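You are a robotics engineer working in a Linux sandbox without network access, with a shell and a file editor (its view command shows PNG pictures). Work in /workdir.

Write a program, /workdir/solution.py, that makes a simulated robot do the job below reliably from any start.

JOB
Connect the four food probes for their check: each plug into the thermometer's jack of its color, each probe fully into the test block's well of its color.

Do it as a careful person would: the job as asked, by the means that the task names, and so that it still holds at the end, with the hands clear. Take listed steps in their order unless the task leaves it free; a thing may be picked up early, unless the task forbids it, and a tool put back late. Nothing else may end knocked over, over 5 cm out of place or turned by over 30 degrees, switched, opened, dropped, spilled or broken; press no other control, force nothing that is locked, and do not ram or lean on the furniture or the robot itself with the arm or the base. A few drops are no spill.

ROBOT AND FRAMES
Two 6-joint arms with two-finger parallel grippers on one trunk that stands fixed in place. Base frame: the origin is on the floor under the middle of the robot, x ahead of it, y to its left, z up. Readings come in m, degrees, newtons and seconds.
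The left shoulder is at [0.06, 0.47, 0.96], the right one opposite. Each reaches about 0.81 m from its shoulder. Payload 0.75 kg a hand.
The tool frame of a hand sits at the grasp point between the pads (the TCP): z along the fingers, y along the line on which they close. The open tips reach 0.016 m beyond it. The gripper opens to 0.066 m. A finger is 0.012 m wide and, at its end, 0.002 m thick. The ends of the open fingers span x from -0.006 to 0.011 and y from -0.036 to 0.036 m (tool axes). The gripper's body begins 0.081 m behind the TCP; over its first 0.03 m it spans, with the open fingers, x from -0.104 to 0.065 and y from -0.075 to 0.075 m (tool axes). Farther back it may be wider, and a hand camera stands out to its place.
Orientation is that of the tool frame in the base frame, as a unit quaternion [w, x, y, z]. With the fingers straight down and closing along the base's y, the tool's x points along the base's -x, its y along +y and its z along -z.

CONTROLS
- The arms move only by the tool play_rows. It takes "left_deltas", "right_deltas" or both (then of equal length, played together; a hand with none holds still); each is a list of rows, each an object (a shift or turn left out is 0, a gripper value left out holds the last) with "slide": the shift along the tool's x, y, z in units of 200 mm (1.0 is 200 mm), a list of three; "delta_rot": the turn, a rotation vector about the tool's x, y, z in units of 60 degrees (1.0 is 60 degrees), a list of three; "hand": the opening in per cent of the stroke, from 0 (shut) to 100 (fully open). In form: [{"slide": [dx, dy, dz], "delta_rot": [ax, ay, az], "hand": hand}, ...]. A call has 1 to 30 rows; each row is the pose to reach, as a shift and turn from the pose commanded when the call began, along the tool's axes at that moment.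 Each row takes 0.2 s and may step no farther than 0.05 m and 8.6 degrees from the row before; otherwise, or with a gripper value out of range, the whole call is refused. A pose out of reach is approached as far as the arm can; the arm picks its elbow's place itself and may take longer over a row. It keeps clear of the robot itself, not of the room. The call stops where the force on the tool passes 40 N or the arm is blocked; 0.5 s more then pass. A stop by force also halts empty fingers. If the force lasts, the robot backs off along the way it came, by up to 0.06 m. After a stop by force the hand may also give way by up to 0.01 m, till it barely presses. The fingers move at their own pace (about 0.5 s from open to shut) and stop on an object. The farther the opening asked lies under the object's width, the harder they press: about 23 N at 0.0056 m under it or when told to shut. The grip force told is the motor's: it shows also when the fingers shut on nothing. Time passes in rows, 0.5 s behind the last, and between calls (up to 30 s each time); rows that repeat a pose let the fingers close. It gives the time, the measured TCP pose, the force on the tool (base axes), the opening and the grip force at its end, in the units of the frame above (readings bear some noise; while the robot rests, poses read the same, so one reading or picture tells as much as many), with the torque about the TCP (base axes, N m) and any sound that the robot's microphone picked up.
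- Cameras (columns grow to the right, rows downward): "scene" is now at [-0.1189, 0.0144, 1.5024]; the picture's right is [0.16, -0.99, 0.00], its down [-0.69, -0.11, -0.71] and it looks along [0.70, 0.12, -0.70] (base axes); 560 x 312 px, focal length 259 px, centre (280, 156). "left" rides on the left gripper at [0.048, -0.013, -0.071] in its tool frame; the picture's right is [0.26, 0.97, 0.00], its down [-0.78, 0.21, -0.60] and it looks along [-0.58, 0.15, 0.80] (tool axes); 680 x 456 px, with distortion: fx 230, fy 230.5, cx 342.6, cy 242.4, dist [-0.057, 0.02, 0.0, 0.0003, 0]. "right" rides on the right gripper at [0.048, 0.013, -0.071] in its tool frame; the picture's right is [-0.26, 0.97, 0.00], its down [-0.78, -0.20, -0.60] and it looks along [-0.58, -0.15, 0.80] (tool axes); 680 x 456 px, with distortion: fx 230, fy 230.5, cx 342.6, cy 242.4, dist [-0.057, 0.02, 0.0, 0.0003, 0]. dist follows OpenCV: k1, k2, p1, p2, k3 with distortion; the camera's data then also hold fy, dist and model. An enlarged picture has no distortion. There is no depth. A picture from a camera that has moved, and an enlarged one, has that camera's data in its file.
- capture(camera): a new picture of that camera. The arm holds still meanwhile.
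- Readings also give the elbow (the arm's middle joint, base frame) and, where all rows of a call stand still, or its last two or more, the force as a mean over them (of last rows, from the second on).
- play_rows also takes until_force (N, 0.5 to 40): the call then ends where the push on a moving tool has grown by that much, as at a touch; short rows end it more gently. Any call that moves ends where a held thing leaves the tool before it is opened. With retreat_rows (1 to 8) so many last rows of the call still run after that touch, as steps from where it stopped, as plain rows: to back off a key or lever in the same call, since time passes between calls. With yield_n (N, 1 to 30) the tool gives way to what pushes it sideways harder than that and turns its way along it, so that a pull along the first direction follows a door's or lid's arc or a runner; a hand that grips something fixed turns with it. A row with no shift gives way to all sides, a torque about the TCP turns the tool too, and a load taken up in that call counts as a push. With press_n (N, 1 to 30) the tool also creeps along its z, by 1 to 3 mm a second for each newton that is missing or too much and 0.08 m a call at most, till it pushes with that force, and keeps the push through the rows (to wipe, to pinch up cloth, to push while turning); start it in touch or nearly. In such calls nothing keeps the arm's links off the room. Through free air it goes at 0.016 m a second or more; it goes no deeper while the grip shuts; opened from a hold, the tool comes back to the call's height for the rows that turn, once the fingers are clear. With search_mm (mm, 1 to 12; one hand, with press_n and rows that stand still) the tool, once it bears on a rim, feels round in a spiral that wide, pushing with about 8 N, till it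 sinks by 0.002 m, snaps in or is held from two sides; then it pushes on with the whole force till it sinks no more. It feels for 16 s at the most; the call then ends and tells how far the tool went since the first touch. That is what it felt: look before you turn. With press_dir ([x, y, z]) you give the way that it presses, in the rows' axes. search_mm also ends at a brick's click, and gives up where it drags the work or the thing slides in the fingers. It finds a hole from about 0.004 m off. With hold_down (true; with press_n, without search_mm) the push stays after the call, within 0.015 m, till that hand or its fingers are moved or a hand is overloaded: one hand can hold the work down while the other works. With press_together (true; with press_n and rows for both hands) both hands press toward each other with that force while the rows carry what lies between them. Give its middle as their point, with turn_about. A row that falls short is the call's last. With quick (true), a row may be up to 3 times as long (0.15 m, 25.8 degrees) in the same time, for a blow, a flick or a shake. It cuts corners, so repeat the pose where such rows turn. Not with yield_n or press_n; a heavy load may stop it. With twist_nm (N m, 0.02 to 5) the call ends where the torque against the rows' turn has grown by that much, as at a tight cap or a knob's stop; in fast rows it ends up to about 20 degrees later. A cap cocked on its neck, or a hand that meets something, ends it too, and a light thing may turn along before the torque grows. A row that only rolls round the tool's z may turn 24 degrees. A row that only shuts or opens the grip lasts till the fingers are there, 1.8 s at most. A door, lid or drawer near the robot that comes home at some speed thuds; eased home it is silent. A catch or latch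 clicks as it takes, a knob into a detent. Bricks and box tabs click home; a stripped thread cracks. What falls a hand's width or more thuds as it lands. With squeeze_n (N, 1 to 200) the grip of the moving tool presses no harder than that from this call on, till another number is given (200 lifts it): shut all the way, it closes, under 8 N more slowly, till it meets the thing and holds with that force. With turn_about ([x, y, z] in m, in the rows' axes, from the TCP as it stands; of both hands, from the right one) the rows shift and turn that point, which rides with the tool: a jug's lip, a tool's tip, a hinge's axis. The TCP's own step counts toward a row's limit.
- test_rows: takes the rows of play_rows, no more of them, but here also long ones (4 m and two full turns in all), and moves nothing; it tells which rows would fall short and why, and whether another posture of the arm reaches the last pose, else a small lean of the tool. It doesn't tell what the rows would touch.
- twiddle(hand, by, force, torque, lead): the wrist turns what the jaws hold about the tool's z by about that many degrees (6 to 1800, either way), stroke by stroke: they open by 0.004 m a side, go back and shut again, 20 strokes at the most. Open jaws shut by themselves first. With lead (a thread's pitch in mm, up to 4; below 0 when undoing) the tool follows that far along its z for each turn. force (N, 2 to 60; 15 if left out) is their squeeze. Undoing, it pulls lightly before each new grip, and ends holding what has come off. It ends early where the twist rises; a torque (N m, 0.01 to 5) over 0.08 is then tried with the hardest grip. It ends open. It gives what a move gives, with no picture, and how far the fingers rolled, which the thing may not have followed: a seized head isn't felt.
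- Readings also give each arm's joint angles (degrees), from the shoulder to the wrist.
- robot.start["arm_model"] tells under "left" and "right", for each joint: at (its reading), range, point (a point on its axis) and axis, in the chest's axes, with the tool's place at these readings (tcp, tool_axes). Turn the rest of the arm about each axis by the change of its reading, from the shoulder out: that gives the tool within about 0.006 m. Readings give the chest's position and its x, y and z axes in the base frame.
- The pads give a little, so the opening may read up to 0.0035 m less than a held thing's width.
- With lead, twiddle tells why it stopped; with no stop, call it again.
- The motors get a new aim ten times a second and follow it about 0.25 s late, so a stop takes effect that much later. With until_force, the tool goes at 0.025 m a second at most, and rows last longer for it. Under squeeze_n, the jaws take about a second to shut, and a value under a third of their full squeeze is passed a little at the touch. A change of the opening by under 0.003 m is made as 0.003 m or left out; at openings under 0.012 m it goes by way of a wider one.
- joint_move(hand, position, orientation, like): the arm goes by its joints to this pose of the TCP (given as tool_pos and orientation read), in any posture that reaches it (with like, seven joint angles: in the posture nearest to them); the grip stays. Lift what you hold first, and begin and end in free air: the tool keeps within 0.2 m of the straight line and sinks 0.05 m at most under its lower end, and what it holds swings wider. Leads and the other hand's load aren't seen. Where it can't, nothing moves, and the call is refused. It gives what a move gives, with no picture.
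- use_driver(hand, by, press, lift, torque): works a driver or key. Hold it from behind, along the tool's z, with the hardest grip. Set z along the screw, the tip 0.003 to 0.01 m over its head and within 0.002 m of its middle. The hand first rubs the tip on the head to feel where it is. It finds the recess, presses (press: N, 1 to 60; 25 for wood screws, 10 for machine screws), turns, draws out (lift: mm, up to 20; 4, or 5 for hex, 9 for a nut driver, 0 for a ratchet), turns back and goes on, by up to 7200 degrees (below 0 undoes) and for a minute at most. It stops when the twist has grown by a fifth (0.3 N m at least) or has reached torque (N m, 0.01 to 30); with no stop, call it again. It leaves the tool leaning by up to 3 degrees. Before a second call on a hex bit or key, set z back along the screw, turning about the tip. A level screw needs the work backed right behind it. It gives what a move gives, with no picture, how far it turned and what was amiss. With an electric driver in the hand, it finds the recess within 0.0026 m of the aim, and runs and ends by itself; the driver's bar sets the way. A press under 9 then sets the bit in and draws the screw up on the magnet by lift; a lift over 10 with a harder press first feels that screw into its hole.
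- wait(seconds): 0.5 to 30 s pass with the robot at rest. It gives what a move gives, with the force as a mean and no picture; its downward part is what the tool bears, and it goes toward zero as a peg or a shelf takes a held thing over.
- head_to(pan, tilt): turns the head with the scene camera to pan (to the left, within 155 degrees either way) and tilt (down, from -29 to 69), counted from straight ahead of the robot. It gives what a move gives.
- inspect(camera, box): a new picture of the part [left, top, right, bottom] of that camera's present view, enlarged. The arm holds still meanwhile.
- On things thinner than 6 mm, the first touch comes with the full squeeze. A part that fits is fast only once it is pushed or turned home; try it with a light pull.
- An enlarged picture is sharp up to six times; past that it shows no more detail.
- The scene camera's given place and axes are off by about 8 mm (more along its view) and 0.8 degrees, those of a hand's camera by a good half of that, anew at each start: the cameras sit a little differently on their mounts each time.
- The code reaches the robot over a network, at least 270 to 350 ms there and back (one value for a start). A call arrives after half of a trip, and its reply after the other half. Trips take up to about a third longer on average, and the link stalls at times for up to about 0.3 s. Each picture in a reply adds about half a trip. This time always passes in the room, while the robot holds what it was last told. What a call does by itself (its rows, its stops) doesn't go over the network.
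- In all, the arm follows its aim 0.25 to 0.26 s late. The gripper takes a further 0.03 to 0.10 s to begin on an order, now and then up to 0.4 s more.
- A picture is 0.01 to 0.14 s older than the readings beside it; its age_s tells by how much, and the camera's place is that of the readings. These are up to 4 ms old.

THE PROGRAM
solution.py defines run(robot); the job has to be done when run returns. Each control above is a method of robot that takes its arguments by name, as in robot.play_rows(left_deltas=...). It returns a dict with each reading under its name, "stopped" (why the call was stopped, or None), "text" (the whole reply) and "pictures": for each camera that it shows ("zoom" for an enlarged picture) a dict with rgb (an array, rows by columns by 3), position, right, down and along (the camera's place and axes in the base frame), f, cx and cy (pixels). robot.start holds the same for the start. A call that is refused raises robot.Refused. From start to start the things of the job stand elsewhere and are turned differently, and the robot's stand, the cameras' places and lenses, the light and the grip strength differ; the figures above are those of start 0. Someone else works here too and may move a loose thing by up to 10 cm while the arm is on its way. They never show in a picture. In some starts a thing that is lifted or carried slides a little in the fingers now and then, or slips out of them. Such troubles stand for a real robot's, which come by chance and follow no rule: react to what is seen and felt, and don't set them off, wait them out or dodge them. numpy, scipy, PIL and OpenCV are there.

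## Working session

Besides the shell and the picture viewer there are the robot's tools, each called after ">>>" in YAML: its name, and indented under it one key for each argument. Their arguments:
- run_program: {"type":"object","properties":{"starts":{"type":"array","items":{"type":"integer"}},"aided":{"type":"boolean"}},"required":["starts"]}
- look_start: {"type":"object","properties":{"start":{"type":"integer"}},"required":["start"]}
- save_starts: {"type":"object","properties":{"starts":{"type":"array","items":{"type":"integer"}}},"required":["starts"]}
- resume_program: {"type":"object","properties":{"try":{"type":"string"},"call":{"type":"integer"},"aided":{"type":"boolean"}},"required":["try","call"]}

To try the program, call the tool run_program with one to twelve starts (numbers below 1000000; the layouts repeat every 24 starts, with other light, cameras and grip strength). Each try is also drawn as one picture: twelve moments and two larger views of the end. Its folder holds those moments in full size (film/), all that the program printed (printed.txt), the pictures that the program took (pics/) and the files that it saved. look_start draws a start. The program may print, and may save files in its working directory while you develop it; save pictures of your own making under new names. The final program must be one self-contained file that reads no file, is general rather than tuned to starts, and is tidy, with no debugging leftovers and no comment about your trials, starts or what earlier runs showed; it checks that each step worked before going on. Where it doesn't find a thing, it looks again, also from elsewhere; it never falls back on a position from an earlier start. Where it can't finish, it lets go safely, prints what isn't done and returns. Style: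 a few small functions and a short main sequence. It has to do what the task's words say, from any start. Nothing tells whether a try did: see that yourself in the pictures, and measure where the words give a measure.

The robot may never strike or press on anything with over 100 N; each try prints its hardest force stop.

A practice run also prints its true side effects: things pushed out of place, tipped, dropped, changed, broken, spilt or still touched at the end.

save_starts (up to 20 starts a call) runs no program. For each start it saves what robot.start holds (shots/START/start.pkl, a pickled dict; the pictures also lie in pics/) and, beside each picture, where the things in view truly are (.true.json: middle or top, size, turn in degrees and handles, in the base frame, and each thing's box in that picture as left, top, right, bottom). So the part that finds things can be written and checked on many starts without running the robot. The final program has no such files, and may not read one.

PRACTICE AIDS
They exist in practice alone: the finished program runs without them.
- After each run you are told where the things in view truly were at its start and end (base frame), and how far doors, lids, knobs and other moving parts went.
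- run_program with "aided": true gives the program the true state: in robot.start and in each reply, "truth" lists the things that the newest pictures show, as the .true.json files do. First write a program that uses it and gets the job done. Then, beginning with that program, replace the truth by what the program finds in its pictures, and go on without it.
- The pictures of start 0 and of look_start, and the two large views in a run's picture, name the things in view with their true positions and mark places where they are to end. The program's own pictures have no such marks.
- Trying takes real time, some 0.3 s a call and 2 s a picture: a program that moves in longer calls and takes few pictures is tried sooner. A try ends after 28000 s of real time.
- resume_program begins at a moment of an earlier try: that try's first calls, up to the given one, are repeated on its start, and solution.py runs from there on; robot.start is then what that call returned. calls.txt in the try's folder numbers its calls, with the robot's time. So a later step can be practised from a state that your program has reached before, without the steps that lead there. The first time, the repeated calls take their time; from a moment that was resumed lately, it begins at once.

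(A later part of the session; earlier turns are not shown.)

View /workdir/pics/a.png

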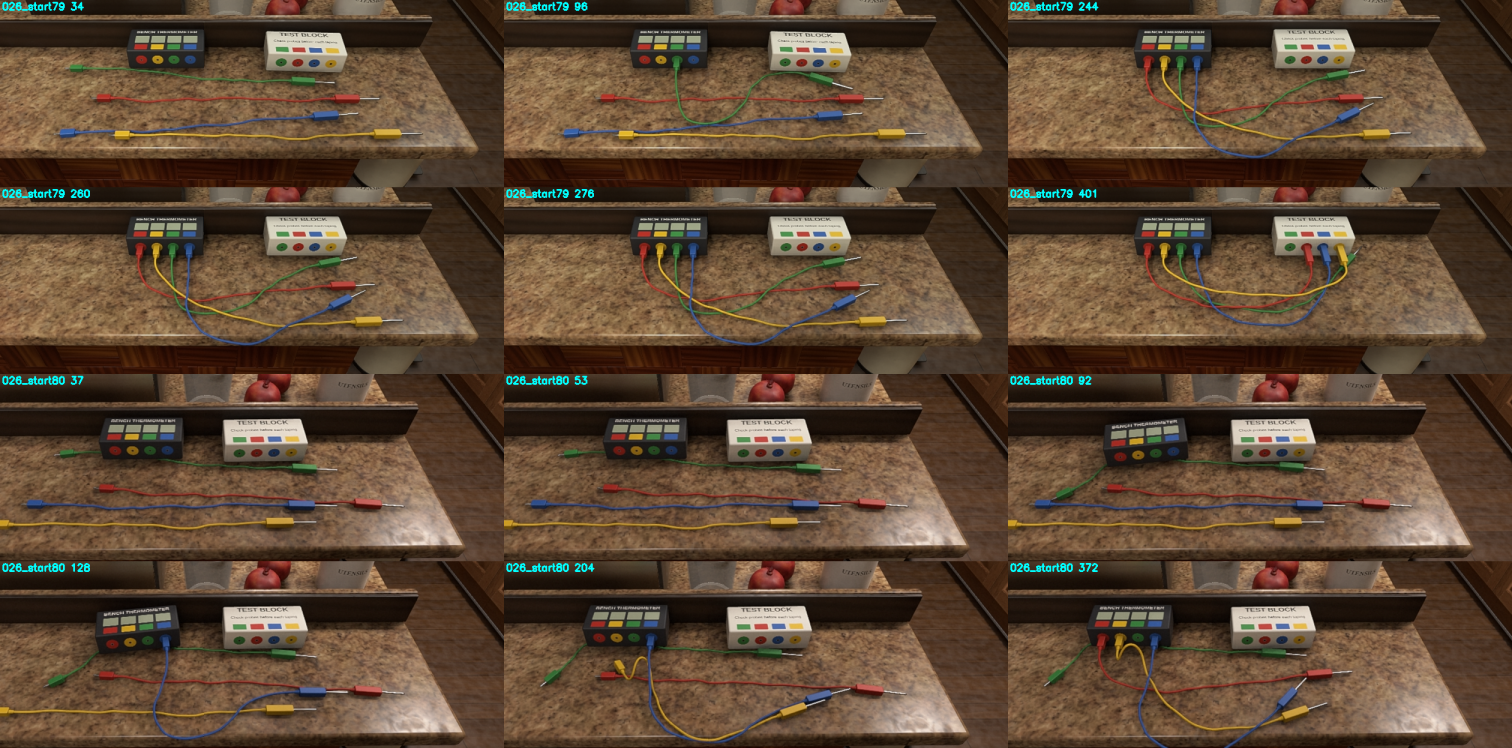

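```bash
cd /workdir; ls; wc -l src/*; cat build.sh; cat src/a_vision.py
```

```text
an1.py
an10.py
an11.py
an12.py
an2.py
an3.py
an4.py
an5.py
an6.py
an7.py
an8.py
an9.py
build.sh
dev
lg.py
m.py
mkr.sh
mkx.sh
mont.py
o1.txt
o2.txt
ov.py
pics
runs
shots
show.py
sm.py
solution.py
src
src020
src021
src024
start0
t1.py
t10.py
t11.py
t12.py
t13.py
t14.py
t15.py
t16.py
t17.py
t18.py
t19.py
t2.py
t20.py
t21.py
t22.py
t23.py
t24.py
t25.py
t26.py
t27.py
t28.py
t29.py
t3.py
t30.py
t31.py
t4.py
t5.py
t6.py
t7.py
t8.py
t9.py
vw.py
  253 src/a_vision.py
  105 src/b_things.py
  213 src/c_arm.py
  102 src/d_survey.py
  329 src/e_job.py
   91 src/f_main.py
   29 src/z_dev.py
 1122 total
#!/bin/bash
cd /workdir; cat src/[a-y]_*.py $1 src/z_dev.py > solution.py; python3 -c "import ast;ast.parse(open('solution.py').read())"
"""Connects four food probes: each plug into the thermometer, each probe into the test block.

The head camera finds the boxes and the loose ends of the leads. A hand then takes one end,
measures with its own camera how it holds it, lines it up with its socket and pushes till it snaps.
"""
import contextlib
import copy
import itertools

import cv2
import numpy as np
from scipy.spatial.transform import Rotation

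COLOURS = ("green", "red", "blue", "yellow")
X, Y, Z = np.eye(3)


class Trouble(Exception):
    """A step did not work."""


# Poses, as 4 x 4 matrices


def unit(v):
    return v / np.linalg.norm(v, axis=-1, keepdims=True)


def frame(turn=(0, 0, 0), shift=(0, 0, 0)):
    """A pose from a rotation (matrix or vector) and a place."""
    pose, turn = np.eye(4), np.asarray(turn, float)
    pose[:3, :3] = turn if turn.ndim == 2 else Rotation.from_rotvec(turn).as_matrix()
    pose[:3, 3] = shift
    return pose


def inv(pose):
    return frame(pose[:3, :3].T, -pose[:3, :3].T @ pose[:3, 3])


def apply(pose, points):
    return np.asarray(points) @ pose[:3, :3].T + pose[:3, 3]


def twist(pose):
    """Shift and rotation vector of a pose."""
    return np.r_[pose[:3, 3], Rotation.from_matrix(pose[:3, :3]).as_rotvec()]


def moved(pose, shift):
    return frame(shift=shift) @ pose


def turned(pose, turn, pivot=None):
    pivot = pose[:3, 3] if pivot is None else pivot
    return frame(turn, pivot) @ moved(pose, -pivot)


def heading(pose):
    return np.arctan2(pose[1, 0], pose[0, 0])


def levelled(pose):
    return frame(Z * heading(pose), pose[:3, 3])


def turns(pose, span, step):
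    """The pose, turned about the upright by up to so many degrees either way."""
    return [turned(pose, Z * np.radians(angle)) for angle in np.arange(-span, span + step / 2, step)]


def grid(*axes):
    return np.array(list(itertools.product(*axes)), float)


# Pictures


def ramp(v, low, high):
    return np.clip((v - low) / (high - low), 0, 1)


class View:
    """A picture without distortion, with its camera."""

    def __init__(self, pic):
        axes = np.c_[pic["right"], pic["down"], pic["along"]]
        self.pose = frame(Rotation.from_matrix(axes).as_matrix(), pic["position"])
        self.f, self.centre = pic["f"], np.array([pic["cx"], pic["cy"]]) - 0.5
        rgb = np.asarray(pic["rgb"], np.float32)
        self.rgb = cv2.GaussianBlur(rgb, (0, 0), 0.8)
        self.light = cv2.GaussianBlur((rgb / 255) ** 1.6, (0, 0), 0.8)
        self.size = np.array(rgb.shape[1::-1])
        self.clear = np.ones(rgb.shape[:2], np.float32)
        self.masks = {}

    @property
    def eye(self):
        return self.pose[:3, 3]

    def project(self, points):
        q = apply(inv(self.pose), points)
        return self.centre + self.f * q[..., :2] / np.maximum(q[..., 2:], 1e-3)

    def at_height(self, pixels, height):
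        """Where the rays of these pixels meet a level plane."""
        flat = (np.asarray(pixels) - self.centre) / self.f
        rays = np.concatenate([flat, np.ones_like(flat[..., :1])], -1) @ self.pose[:3, :3].T
        return self.eye + rays * (height - self.eye[2]) / rays[..., 2:]

    def without(self, solids):
        """The same view, blind where these convex solids stand in it."""
        view = copy.copy(self)
        view.clear = self.clear.copy()
        for corners in solids:
            hull = cv2.convexHull(self.project(corners).clip(-3e4, 3e4).round().astype(np.int32))
            cv2.fillConvexPoly(view.clear, hull, 0)
        return view

    def mask(self, what):
        """How much each pixel looks like one of the colours, any of them, or a dark thing, from 0 to 1."""
        if what not in self.masks:
            r, g, b = np.moveaxis(self.rgb, -1, 0)
            top = self.rgb.max(-1) + 12
            self.masks[what] = {
                "red": lambda: ramp((r - g - 1.5 * np.abs(g - b)) / top, 0.15, 0.35),
                "yellow": lambda: ramp((np.minimum(r, g) - b - 2 * np.maximum(g - r, 0)) / top, 0.29, 0.41),
                "green": lambda: ramp((g - np.maximum(r, b)) / top, 0.05, 0.2),
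                "blue": lambda: ramp((b - 0.5 * (r + g)) / top, 0.1, 0.28),
                "any": lambda: np.max([self.mask(colour) for colour in COLOURS], 0),
                "dark": lambda: 1 - ramp(np.log(top), np.log(40), np.log(160)),
            }[what]().astype(np.float32)
        return self.masks[what]

    def uncovered(self, colour):
        """The same view, with a colour filled in where leads of other colours lie over it."""
        view = copy.copy(self)
        others = np.max([self.mask(other) for other in COLOURS if other != colour], 0)
        cover = cv2.dilate(np.uint8(others > 0.4), np.ones((3, 3), np.uint8), iterations=2)
        filled = cv2.inpaint(np.uint8(255 * self.mask(colour)), cover, 3, cv2.INPAINT_TELEA)
        view.masks = {**self.masks, colour: np.maximum(self.mask(colour), filled / np.float32(255))}
        return view

    def sample(self, image, pixels):
        """The image's values at a table of pixels; 0 outside it."""
        pixels = np.asarray(pixels, np.float32)
        return cv2.remap(image, pixels[..., 0], pixels[..., 1], cv2.INTER_LINEAR)

    def shows(self, what, points, hidden=0.3):
        """How much of a colour is seen at each of these points."""
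        pixels = self.project(np.reshape(points, (-1, np.shape(points)[-2], 3)))
        clear = self.sample(self.clear, pixels)
        return clear * self.sample(self.mask(what), pixels) + (1 - clear) * hidden


def seek(view, marks, guesses, span, step):
    """Slides a model from each guess to where its marks match the picture best.

    marks lists (colour, points, weight). Gives the pose and its score, 1 being a full match.
    """
    line = np.arange(-span, span + step / 2, step)
    shifts, best, top = grid(line, line, [0])[:, None], None, -np.inf
    for guess in guesses:
        score = sum(weight * view.shows(what, apply(guess, points) + shifts).mean(1) for what, points, weight in marks)
        if score.max() > top:
            best, top = moved(guess, shifts[score.argmax(), 0]), score.max()
    return best, top


def find_edges(view, pixels, normals, what, reach):
    """For each outline point, how far along its normal the colour ends, and how plainly."""
    steps = np.arange(-reach - 4, reach + 5)
    lines = pixels[:, None] + normals[:, None] * steps[:, None]
    rgb, inside, clear = (view.sample(image, lines) for image in (view.light, view.mask(what), view.clear))
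    slope = np.linalg.norm(rgb[:, 5:-3] - rgb[:, 3:-5], axis=-1) / (rgb.max((1, 2))[:, None] + 0.02)
    drop = np.maximum(inside[:, :-8] + inside[:, 1:-7] - inside[:, 7:-1] - inside[:, 8:], 0) / 2
    drop *= clear[:, :-8] * clear[:, 8:]
    score = slope * drop * np.exp(-0.7 * (steps[4:-4] / reach) ** 2)
    best, row = score.argmax(1).clip(1, 2 * reach - 1), np.arange(len(score))
    a, b, c = (slope[row, best + i] for i in (-1, 0, 1))
    fine = np.clip((c - a) / (2 * np.maximum(2 * b - a - c, 1e-6)), -0.7, 0.7)
    return best - reach + fine, ramp(drop[row, best], 0.05, 0.4) * ramp(b, 0.01, 0.06), clear[:, reach + 4]


def fit_once(view, outline, guess, spread, reaches):
    pose = guess
    for reach in reaches:
        camera, found = inv(pose) @ view.pose, []
        for what, points, outs in outline(camera[:3, 3]):
            if len(points):
                normals = outs @ camera[:3, :2]
                gain = view.f / ((points - camera[:3, 3]) @ camera[:3, 2]) / np.linalg.norm(normals, axis=1)
                edges = find_edges(view, view.project(apply(pose, points)), unit(normals), what, reach)
                found.append((gain[:, None] * np.c_[outs, np.cross(points, outs)], *edges))
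        rows, gaps, plain, in_sight = (np.concatenate(column) for column in zip(*found))
        step, off = np.zeros(6), twist(inv(guess) @ pose)
        for scale in (0.6, 0.4, 0.3, 0.22, 0.22):
            w = plain / (1 + ((gaps - rows @ step) / (scale * reach + 0.2)) ** 2) ** 2 / (1 + 0.3 * reach) ** 2
            step = np.linalg.solve((rows.T * w) @ rows + np.diag(spread ** -2), (rows.T * w) @ gaps - off / spread ** 2)
        pose = pose @ frame(step[3:], step[:3])
    hits = np.sum((plain > 0.3) / (1 + ((gaps - rows @ step) / 1.5) ** 4))
    return pose, hits / max(in_sight.sum(), 60), hits


def fit(view, outline, guesses, shift, turn, reaches=(20, 12, 7, 4, 3, 3)):
    """Moves a model from each guess till its outline lies on the picture's edges.

    outline(eye) lists (colour, points, outward normals) in the model's frame; shift and turn say how
    unsure the guesses are. Gives the best pose and the share of the outline in sight that was found.
    """
    spread = np.r_[np.ones(3) * shift, np.ones(3) * turn]
    return max((fit_once(view, outline, guess, spread, reaches) for guess in guesses), key=lambda one: one[2])[:2]


def along_sight(view, pose, depths):
    return [moved(pose, unit(pose[:3, 3] - view.eye) * depth) for depth in depths]


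def rim_outline(corners, eye, step, closed=True):
    """Points along a chain of corners, with the outward normals as seen from the eye."""
    a, b = (corners, np.roll(corners, -1, 0)) if closed else (corners[:-1], corners[1:])
    counts = np.maximum(np.linalg.norm(b - a, axis=1) // step, 1).astype(int)
    share = np.concatenate([0.07 + 0.86 * (np.arange(n) + 0.5) / n for n in counts])[:, None]
    a, b = np.repeat(a, counts, 0), np.repeat(b, counts, 0)
    points = a + share * (b - a)
    outs = unit(np.cross(b - a, points - eye))
    return points, outs * np.sign(np.sum(outs * (points - corners.mean(0)), 1))[:, None]


def bar_outline(half, radius, eye, step=0.0007):
    """The same for the silhouette of a bar with rounded edges."""
    half, points, outs = np.subtract(half, radius), [], []
    for signs in grid(*[(-1, 0, 1)] * 3):
        if np.all(signs):
            p = signs * half
            across, a = unit(np.cross(p - eye, X)), np.arange(0, 2 * np.pi, 0.15)[:, None]
            out = np.cos(a) * across + np.sin(a) * np.cross(unit(p - eye), across)
        elif np.count_nonzero(signs) == 2:
            along = 1 - np.abs(signs)
            p = signs * half + np.outer(np.arange(-half @ along, half @ along, step), along)
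            out = unit(np.cross(along, p - eye))
            out = out * np.sign(out @ signs)[:, None]
        else:
            continue
        rim = np.all(out * signs >= 0, 1)
        points.append((p + radius * out)[rim])
        outs.append(out[rim])
    return np.vstack(points), np.vstack(outs)


def ring(radius, n):
    a = np.arange(n) * 2 * np.pi / n
    return radius * np.c_[0 * a, np.cos(a), np.sin(a)]
```

```bash
cd /workdir; cat src/b_things.py
```

```text
# The things of the job

COUNTER = 0.91


class End:
    """A plug or probe. Its frame lies in the middle of its body, with x along the pin."""

    SIZES = {"plug": (0.028, 0.013, 0.014), "probe": (0.050, 0.014, 0.045)}
    GRIPS = {"plug": (-0.005, -0.001, -0.008), "probe": (-0.005, 0.007, -0.016, 0.001, -0.011)}
    EDGE, PIN_RADIUS = 0.00175, 0.0017

    def __init__(self, kind, colour):
        self.kind, self.colour, self.name = kind, colour, f"{colour} {kind}"
        self.length, self.width, self.pin = self.SIZES[kind]
        front, half = self.length / 2, self.width / 2
        self.opening = self.width + 0.011
        self.tip, self.home = X * (front + self.pin), frame(shift=-X * front)
        self.body = grid((-front - 0.008, front + 0.001), *[(-half - 0.001, half + 0.001)] * 2)
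        self.needle = grid((front, self.tip[0] + 0.001), *[(-0.002, 0.002)] * 2)
        along, sides = np.linspace(-front + 0.001, front - 0.001, 8), np.linspace(-0.011, 0.011, 7)
        self.marks = [(colour, points, weight) for points, weight in (
            (grid(along, *[(0.002 - half, half - 0.002)] * 2), 0.8),
            (grid(-front - np.array([0.005, 0.009, 0.013, 0.017]), [0], [-0.001]), 0.2),
            (grid(along, (-0.016, 0.016), [0]), -0.3),
            (grid(front + np.array([0.008, 0.012, 0.016]), sides, [0]), -0.5),
            (grid(-front - np.array([0.011, 0.016]), (-0.007, 0.007), [0]), -0.2))]
        self.box, self.pose, self.failures = None, None, 0
        self.mistaken = False  # it was not where the head saw it
        self.caught = True  # its lead may run under its box: every look so far showed it at the box's side
        self.short = None  # how far it has yet to go, once its pin is in the socket

    @property
    def socket(self):
        return self.box.pose @ frame(shift=self.box.places[self.colour])

    def outline(self, eye):
        return [(self.colour, *bar_outline(np.array([self.length, self.width, self.width]) / 2, self.EDGE, eye))]

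    def pin_outline(self, eye):
        """The sides of the pin, as far as they show beyond the body."""
        across = unit(np.cross(X, self.tip - eye))
        axis = self.tip - np.outer(np.arange(0.002, self.pin, 0.0005), X)
        outs = np.repeat([across, -across], len(axis), 0)
        points = np.vstack([axis, axis]) + self.PIN_RADIUS * outs
        height = points[:, 2] + (eye[2] - points[:, 2]) * (points[:, 0] - self.length / 2) / (points[:, 0] - eye[0])
        seen = height > self.width / 2 + 0.001
        return points[seen], outs[seen]

    def outline_before(self, socket):
        """The outline, and the pin where it shows against the coloured disc of a socket at this pose."""
        def outline(eye):
            points, outs = self.pin_outline(eye)
            near, far = apply(inv(socket), points), apply(inv(socket), eye)
            radius = np.linalg.norm(near + (far - near) * near[:, :1] / (near[:, :1] - far[0]), axis=1)
            seen = (radius > 0.004) & (radius < 0.011) & (near[:, 0] < 0)
            return self.outline(eye) + [(self.colour, points[seen], -outs[seen])]
        return outline


class Box:
    """The thermometer or the test block. Its frame lies amid the row of sockets, with x into the box."""

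    PITCH, DISC, HEIGHT = 0.036, 0.01204, 0.03
    LABEL = np.array([[0.00535, -0.01373], [0.02185, -0.01373], [0.02185, 0.01373], [0.00535, 0.01373]])
    LABEL = np.c_[LABEL, np.full(4, 0.02613)]
    SPOTS = np.vstack([ring(0.008, 8), grid((0.009, 0.018), (-0.01, -0.004, 0.004, 0.01), [0.02613])])
    PLACES = np.outer(np.array([1.5, 0.5, -0.5, -1.5]) * PITCH, Y)
    GAPS = grid([0], np.arange(-2, 3) * PITCH, (-0.006, 0.006, 0.019))
    FLANKS = grid(np.arange(-0.004, 0.04, 0.001), (-0.1, 0.1), [-0.028])
    CORNERS = grid((-0.002, 0.08), (-0.087, 0.087), (-0.027, 0.028))

    def __init__(self, order, pose):
        self.places, self.pose, self.free = dict(zip(order, self.PLACES)), pose, list(order)

    @classmethod
    def marks_of(cls, colour):
        return [(colour, cls.SPOTS, 1), (colour, ring(0.016, 8), -0.4)]

    def marks(self):
        return [(colour, points + at, weight / len(COLOURS))
                for colour, at in self.places.items() for _, points, weight in self.marks_of(colour)]

    def outline(self, origin=np.zeros(3)):
        """The rims of the coloured labels, and of the discs round the free sockets."""
        rims = [(colour, self.LABEL + at - origin) for colour, at in self.places.items()]
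        rims += [(colour, ring(self.DISC, 72) + self.places[colour] - origin) for colour in self.free]
        return lambda eye: [(colour, *rim_outline(rim, eye, 0.001)) for colour, rim in rims]


def finger_outline(gap):
    """The silhouette of the open fingertips, in the tool's frame."""
    tip = np.array([[0.0083, 0.0075, 0.001], [0.005, 0.0015, 0.016], [0.005, 0, 0.016],
                    [-0.005, 0, 0.016], [-0.0076, 0, 0.001]]) + Y * gap / 2
    return lambda eye: [("dark", *rim_outline(tip * [1, side, 1], eye, 0.0005, closed=False)) for side in (-1, 1)]


def finger_solids(gap):
    """The corners of the fingers, in the tool's frame."""
    pad = np.array([[-0.0053, -0.0002, 0.0163], [0.0053, -0.0002, 0.0163], [0.0175, 0.0057, -0.04],
                    [0.022, 0.0085, -0.058], [-0.019, 0.0066, -0.06]])
    back = pad + np.outer([0.002, 0.002, 0.025, 0.028, 0.028], Y)
    return [(np.vstack([pad, back]) + Y * gap / 2) * [1, side, 1] for side in (-1, 1)]
```

```bash
cd /workdir; cat src/c_arm.py src/d_survey.py
```

```text
# The arms

DOWN = np.diag([-1.0, 1.0, -1.0])
ARM, HAND = 0.606, 0.2
OPEN, FINGERTIP = 0.066, np.array([-0.005, 0, 0.016])
JOINTS, STIFFNESS = [0, 1, 3, 4, 5, 6], (80, 260, 260, 80, 160, 11)


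def path(start, goal, step):
    """Poses that lead straight from start to goal."""
    shift, turn = goal[:3, 3] - start[:3, 3], twist(goal @ inv(start))[3:]
    n = int(max(1, np.ceil(np.linalg.norm(shift) / step), np.ceil(np.linalg.norm(turn) / np.radians(7.5))))
    return [moved(turned(start, turn * i / n), shift * i / n) for i in range(1, n + 1)]


class Arm:
    """One arm: its readings, the pose it was last told (aim) and its camera."""

    def __init__(self, robot, name):
        self.robot, self.name = robot, name
        self.side = 1 if name == "left" else -1
        self.shoulder = np.array([0.06, 0.47 * self.side, 0.96])
        self.offset, self.skew = np.zeros(3), np.eye(4)
        self.read(robot.start)
        self.aim = self.pose
        self.camera = View(robot.start["pictures"][name])
        self.mount = self.given_mount = inv(self.pose) @ self.camera.pose
        model = robot.start["arm_model"][name]
        self.zero, self.axes = np.radians(model["at"])[JOINTS], unit(np.array(model["axis"])[JOINTS])
        self.pivots = np.array(model["point"])[JOINTS] + robot.start["chest position"]
        self.hold, self.calibrated = None, False

    def read(self, reply):
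        w, x, y, z = reply[self.name + "_orientation"]
        turn = Rotation.from_quat([x, y, z, w]).as_matrix()
        self.pose = frame(turn, reply[self.name + "_tool_pos"] + self.offset) @ self.skew
        self.force = np.array(reply.get(self.name + "_mean force", reply[self.name + "_ft_force"]))
        self.angles = np.radians(reply[self.name + "_joint angles"])[JOINTS]
        self.gap = reply[self.name + "_finger_gap"]
        self.heard = str(reply.get("heard", ""))

    def correct(self, pose):
        """Takes this to be the tool's true pose, and corrects all further readings alike."""
        shift, turn = pose[:3, 3] - self.pose[:3, 3], frame(self.pose[:3, :3].T @ pose[:3, :3])
        self.offset, self.skew = self.offset + shift, self.skew @ turn
        self.pose, self.aim = pose, moved(self.aim, shift) @ turn

    def posture(self, pose):
        """For a pose of the tool: the way from shoulder to wrist, and the wrist's bend and roll in degrees."""
        pose = pose @ inv(self.skew)
        way = apply(pose, -HAND * Z) - self.offset - self.shoulder
        length = np.linalg.norm(way)
        slope = np.arcsin(way[2] / length) - np.arccos(min(length / ARM, 1))
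        forearm = (np.cos(slope) * unit(way * [1, 1, 0]) + np.sin(slope) * Z) @ pose[:3, :3]
        return way, np.degrees(np.arccos(forearm[2])), np.degrees(np.arctan2(forearm[1], -forearm[0]))

    def spare(self, pose):
        """How much reach is left at a pose; below 0 where the arm can't take it."""
        way, bend, roll = self.posture(pose)
        return min(ARM - np.linalg.norm(way), (126 - bend) * 0.003, (175 - abs(roll)) * 0.003)

    def drawn_in(self, pose, spare):
        """The pose, shifted toward the shoulder if it leaves less reach than this."""
        way = self.posture(pose)[0]
        flat = np.linalg.norm(way[:2])
        return moved(pose, way * [1, 1, 0] * min(0, np.sqrt((ARM - spare) ** 2 - way[2] ** 2) / flat - 1))

    def leaning(self, aim, force):
        """The aim at which the soft joints push with this force where they would else come to rest."""
        motion, give = np.eye(4), np.eye(4)
        for axis, pivot, angle, stiffness in zip(self.axes, self.pivots, self.angles - self.zero, STIFFNESS):
            way, at = motion[:3, :3] @ axis, apply(motion, pivot) + self.offset
            give = give @ turned(np.eye(4), way * (np.cross(way, self.pose[:3, 3] - at) @ force) / stiffness, at)
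            motion = motion @ turned(np.eye(4), axis * angle, pivot)
        return give @ aim

    def play(self, poses, gap=None, thrust=False):
        """Moves through these poses. Only a thrust may be stopped on the way."""
        for first in range(0, len(poses), 30):
            aims = [self.drawn_in(pose, 0.002) for pose in poses[first:first + 30]]
            steps = [twist(self.skew @ inv(self.aim) @ aim @ inv(self.skew)) for aim in aims]
            grip = {} if gap is None else {"hand": float(100 * gap / OPEN)}
            rows = [{"slide": (step[:3] / 0.2).tolist(), "delta_rot": (np.degrees(step[3:]) / 60).tolist(), **grip}
                    for step in steps]
            try:
                reply = self.robot.play_rows(**{self.name + "_deltas": rows}, quick=thrust)
            except self.robot.Refused as refusal:
                raise Trouble(refusal) from refusal
            self.read(reply)
            self.aim = self.pose if reply["stopped"] else aims[-1]
            if reply["stopped"]: say("STOP", reply["stopped"], self.gap, self.force)  # DEV
            if self.hold is not None and self.gap < 0.008:
                self.hold = None
                raise Trouble("it slipped out of the fingers")
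            if reply["stopped"] and not thrust:
                raise Trouble(reply["stopped"])

    def go(self, *goals, step=0.035, gap=None):
        legs = zip((self.aim, *goals), goals)
        self.play([pose for start, goal in legs for pose in path(start, goal, step)], gap)

    def travel(self, goal, gap=None):
        """A long move, which turns the wrist the way round that its joint allows."""
        via = []
        if abs(self.posture(self.aim)[2] - self.posture(goal)[2]) > 160:
            middle = (self.aim[:3, 3] + goal[:3, 3]) / 2
            out = middle - self.shoulder
            via = [turned(frame(DOWN, middle), Z * np.arctan2(out[1], out[0]))]
        self.go(*via, self.drawn_in(goal, 0.008), gap=gap)

    @property
    def lag(self):
        return self.aim @ inv(self.pose)

    def settle(self, goal, within):
        """Goes to a pose and makes up for the joints' lag, unless the tool comes to bear on something."""
        for _ in range(4):
            self.go(self.lag @ goal, step=0.008)
            say("settle", mm(inv(goal) @ self.pose), self.force)  # DEV
            if np.all(np.abs((inv(goal) @ self.pose)[:3, 3]) < within) or self.force[2] > 8:
                return

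    def close_in(self, aim, way):
        """Comes up to an aim along a fixed way, so that the joints lag as they did the last time."""
        back = moved(aim, -0.028 * way)
        self.play(path(self.aim, back, 0.02) + [back] + path(back, aim, 0.006))

    def set_gap(self, gap):
        self.play([self.aim] * 3, gap)

    def park(self):
        spot = frame(DOWN, [0.25, 0.52 * self.side, 1.15])
        if np.abs(self.aim - spot).max() > 1e-3:
            self.travel(spot)

    def look(self, points, margin):
        """An enlarged picture of the hand's camera that shows these points."""
        camera = self.camera
        camera.pose = self.pose @ self.mount
        pixels = np.clip(camera.project(points), 0, camera.size)
        half = camera.size / 2 * np.clip(np.max((np.ptp(pixels, axis=0) + 2 * margin) / camera.size), 1 / 6, 1)
        middle = np.clip((pixels.max(0) + pixels.min(0)) / 2, half, camera.size - half)
        box = np.r_[middle - half, middle + half].round().tolist()
        view = View(self.robot.inspect(camera=self.name, box=box)["pictures"]["zoom"])
        self.pose = moved(view.pose, self.offset) @ inv(self.given_mount) @ self.skew
        view.pose = self.pose @ self.mount
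        return view

    def fingers(self):
        """The fingers as solids, the one nearer to the camera first."""
        return [apply(self.pose, solid) for solid in finger_solids(self.gap)][::self.side]

    def find_fingertips(self):
        """Learns where the camera truly sits, from the open fingertips. Tells whether it saw them."""
        view = self.look(apply(self.pose, grid([0], (-0.035, 0.035), [0.014])), 45)
        view.pose, outline = self.mount, finger_outline(self.gap)
        marks = [("dark", points - side * 0.0007 * outs, side)
                 for _, points, outs in outline(view.eye) for side in (-1, 1)]
        guesses = [frame(shift=unit(0.016 * Z - view.eye) * depth) for depth in np.arange(-0.012, 0.013, 0.003)]
        pose, _ = seek(view, marks, guesses, 0.02, 0.0008)
        pose, share = fit(view, outline, [pose], 0.005, 0.01, (14, 10, 6, 4, 3, 3))
        note("fingers", view, outline, pose, share=share)  # DEV
        if share > 0.5:
            self.mount, self.calibrated = inv(pose) @ self.mount, True
        return self.calibrated


class Push:
    """A straight push, which starts from where the arm rests."""

    def __init__(self, arm, way):
        self.arm, self.way = arm, way
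        self.aim, self.start, self.idle = arm.aim, arm.pose[:3, 3], arm.force
        self.gone, self.snapped, self.astray = 0, False, False

    def ahead(self, step, force):
        return self.arm.leaning(moved(self.aim, self.way * (self.gone + step)), self.way * force)

    def play(self, poses, thrust=False):
        """Gives how much farther these poses took the tool."""
        self.arm.play(poses, thrust=thrust)
        shift = self.arm.pose[:3, 3] - self.start
        before, self.gone = self.gone, shift @ self.way
        self.astray = np.linalg.norm(shift - self.gone * self.way) > 0.006
        self.snapped |= "snap" in self.arm.heard
        say("push", np.round((self.arm.pose[:3, 3] - self.start) * 1e3, 1), self.arm.force - self.idle, self.arm.heard, round(self.arm.spare(self.arm.aim), 3))  # DEV
        return self.gone - before

    def on(self, distance, force, step):
        """Pushes on in steps till it has gone that far, is held up against that force or hears a snap."""
        load = lean = 0
        while self.gone < distance and max(load, lean - 6) < force and not self.snapped:
            gain = self.play(path(self.arm.aim, self.ahead(step, lean), 0.008))
            load = max((self.idle - self.arm.force) @ self.way, 0)
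            lean = load if gain > step / 3 else lean + 2.5
            if np.linalg.norm((self.arm.aim - self.arm.pose)[:3, 3]) > 0.075:
                return

    def home(self, distance):
        """Pushes on in short thrusts, each firmer than the last that failed, till it hears the snap."""
        force = 15
        while self.gone < distance and force <= 55 and not (self.snapped or self.astray):
            rise = [self.ahead(0.004, lean) for lean in np.linspace(8, force, 2 + force // 18)]
            say("thrust", force)  # DEV
            if self.play(path(self.arm.aim, rise[0], 0.04) + rise[1:] + rise[-1:] + rise[::-1], thrust=True) < 0.003:
                force += 5

    def ease(self):
        """Stays where it has got to, without pushing."""
        self.arm.go(moved(self.aim, self.arm.pose[:3, 3] - self.start), step=0.01)
        say("ease", np.round((self.arm.pose[:3, 3] - self.start) * 1e3, 1), self.arm.force - self.idle)  # DEV


# The survey from the head


def take_overview(robot, pan):
    """Two enlarged pictures of the counter from the head camera, joined side by side."""
    robot.head_to(pan=pan, tilt=46)
    whole = View(robot.capture(camera="scene")["pictures"]["scene"])
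    pixels = whole.project(grid((0.21, 0.69), (-0.58, 0.58), [COUNTER]))
    low, high = pixels.min(0), pixels.max(0)
    size = whole.size * min(np.max((high - low) / whole.size / [2, 1]), 0.5)
    left, top = np.clip((low + high) / 2 - size * [1, 0.5], 0, whole.size - size * [2, 1])
    tiles = [robot.inspect(camera="scene", box=[float(v) for v in (x, top, x + size[0], top + size[1])])
             for x in (left, left + size[0])]
    tiles = [tile["pictures"]["zoom"] for tile in tiles]
    return View({**tiles[0], "rgb": np.hstack([tile["rgb"] for tile in tiles])})


def blobs(view, what, size, count):
    """The pixels where a patch of a colour stands out from what is round it, the plainest first."""
    amount = cv2.blur(view.mask(what) * view.clear, size) - cv2.blur(view.mask(what), (45, 45))
    for _ in range(count):
        _, top, _, pixel = cv2.minMaxLoc(amount)
        if top > 0.2:
            yield pixel
        cv2.ellipse(amount, (pixel, (2.5 * size[0], 2.5 * size[1]), 0), 0, -1)


def find_boxes(view):
    """The dark thermometer and the light block, by the kind of end that they take, with their order of colours."""
    marks = [("any", np.vstack([Box.SPOTS + at for at in Box.PLACES]), 1), ("any", Box.GAPS, -0.6)]
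    guesses = [frame(Z * np.radians(yaw), [0.44, y, COUNTER + Box.HEIGHT])
               for yaw in range(-40, 41, 8) for y in np.arange(-0.375, 0.4, 0.25)]
    boxes = []
    for _ in range(2):
        pose, _ = seek(view, marks, guesses, 0.13, 0.005)
        pose, score = seek(view, marks, turns(pose, 6, 2), 0.005, 0.001)
        seen = {colour: view.shows(colour, apply(pose, Box.SPOTS + Box.PLACES[:, None])).mean(1) for colour in COLOURS}
        order = max(itertools.permutations(COLOURS), key=lambda one: sum(seen[c][i] for i, c in enumerate(one)))
        box = Box(order, pose)
        pose = box.pose = levelled(fit(view, box.outline(), [pose], [0.004, 0.004, 1e-5], [1e-4, 1e-4, 0.1], (4, 3, 3))[0])
        note("box", view, box.outline(), pose, score=score)  # DEV
        if min(seen[colour][i] for i, colour in enumerate(order)) < 0.3:
            return None
        boxes.append((np.median(view.shows("dark", apply(pose, Box.GAPS))), box))
        view = view.without([apply(pose, Box.CORNERS)])
    boxes.sort(key=lambda pair: pair[0])
    return {"probe": boxes[0][1], "plug": boxes[1][1]}


def check_sockets(view, ends, boxes):
    """Sees whether the ends that were put in their sockets are still there."""
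    for end in ends:
        end.box, end.pose = boxes[end.kind], None
        if end.short is not None:
            pose = end.socket @ end.home @ frame(shift=-X * end.short)
            _, score = seek(view, [(end.colour, grid((-0.012, -0.008, -0.004), (-0.003, 0.003), [0]), 1)], [pose], 0.004, 0.002)
            note("seated", view, end.outline, pose, score=score)  # DEV
            if score > 0.5:
                end.pose = pose
                end.box.free.remove(end.colour)
            else:
                end.short = None


def find_end(view, end):
    """Where a loose end fits the picture best, and by how much the fit is better than it has to be."""
    height = COUNTER + end.width / 2
    spots = [view.at_height(pixel, height) for pixel in blobs(view, end.colour, (11, 9), 8)]
    guesses = [frame(Z * np.radians(yaw), spot) for spot in spots for yaw in range(0, 360, 15)]
    if not guesses:
        return None, 0
    pose, _ = seek(view, end.marks, guesses, 0.018, 0.003)
    pose, score = seek(view, end.marks, turns(pose, 12, 3), 0.004, 0.001)
    note(end.name, view, end.outline, pose, score=score)  # DEV
    return pose, score - 0.68 + 0.03 * end.failures


def find_in_turn(view, ends):
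    """Finds ends one after the other, each where no earlier one lies. Gives their poses and total merit."""
    poses, total = {}, 0
    for end in ends:
        pose, merit = find_end(view, end)
        if merit > 0:
            poses[end], total = pose, total + merit
            view = view.without([apply(pose, end.body)])
    return poses, total


def find_ends(view, ends):
    """Looks before the boxes for the ends whose place is not known."""
    boxes = {end.box for end in ends}
    back = max(box.pose[0, 3] for box in boxes) + 0.08
    view = view.without([apply(box.pose, Box.CORNERS) for box in boxes] + [grid((back, 2), (-2, 2), [COUNTER])]
                        + [apply(end.pose, end.body) for end in ends if end.pose is not None])
    for colour in COLOURS:
        orders = itertools.permutations(end for end in ends if end.colour == colour and end.pose is None)
        bare = view.uncovered(colour)
        poses, _ = max((find_in_turn(bare, order) for order in orders), key=lambda one: one[1])
        for end, pose in poses.items():
            end.pose = pose
```

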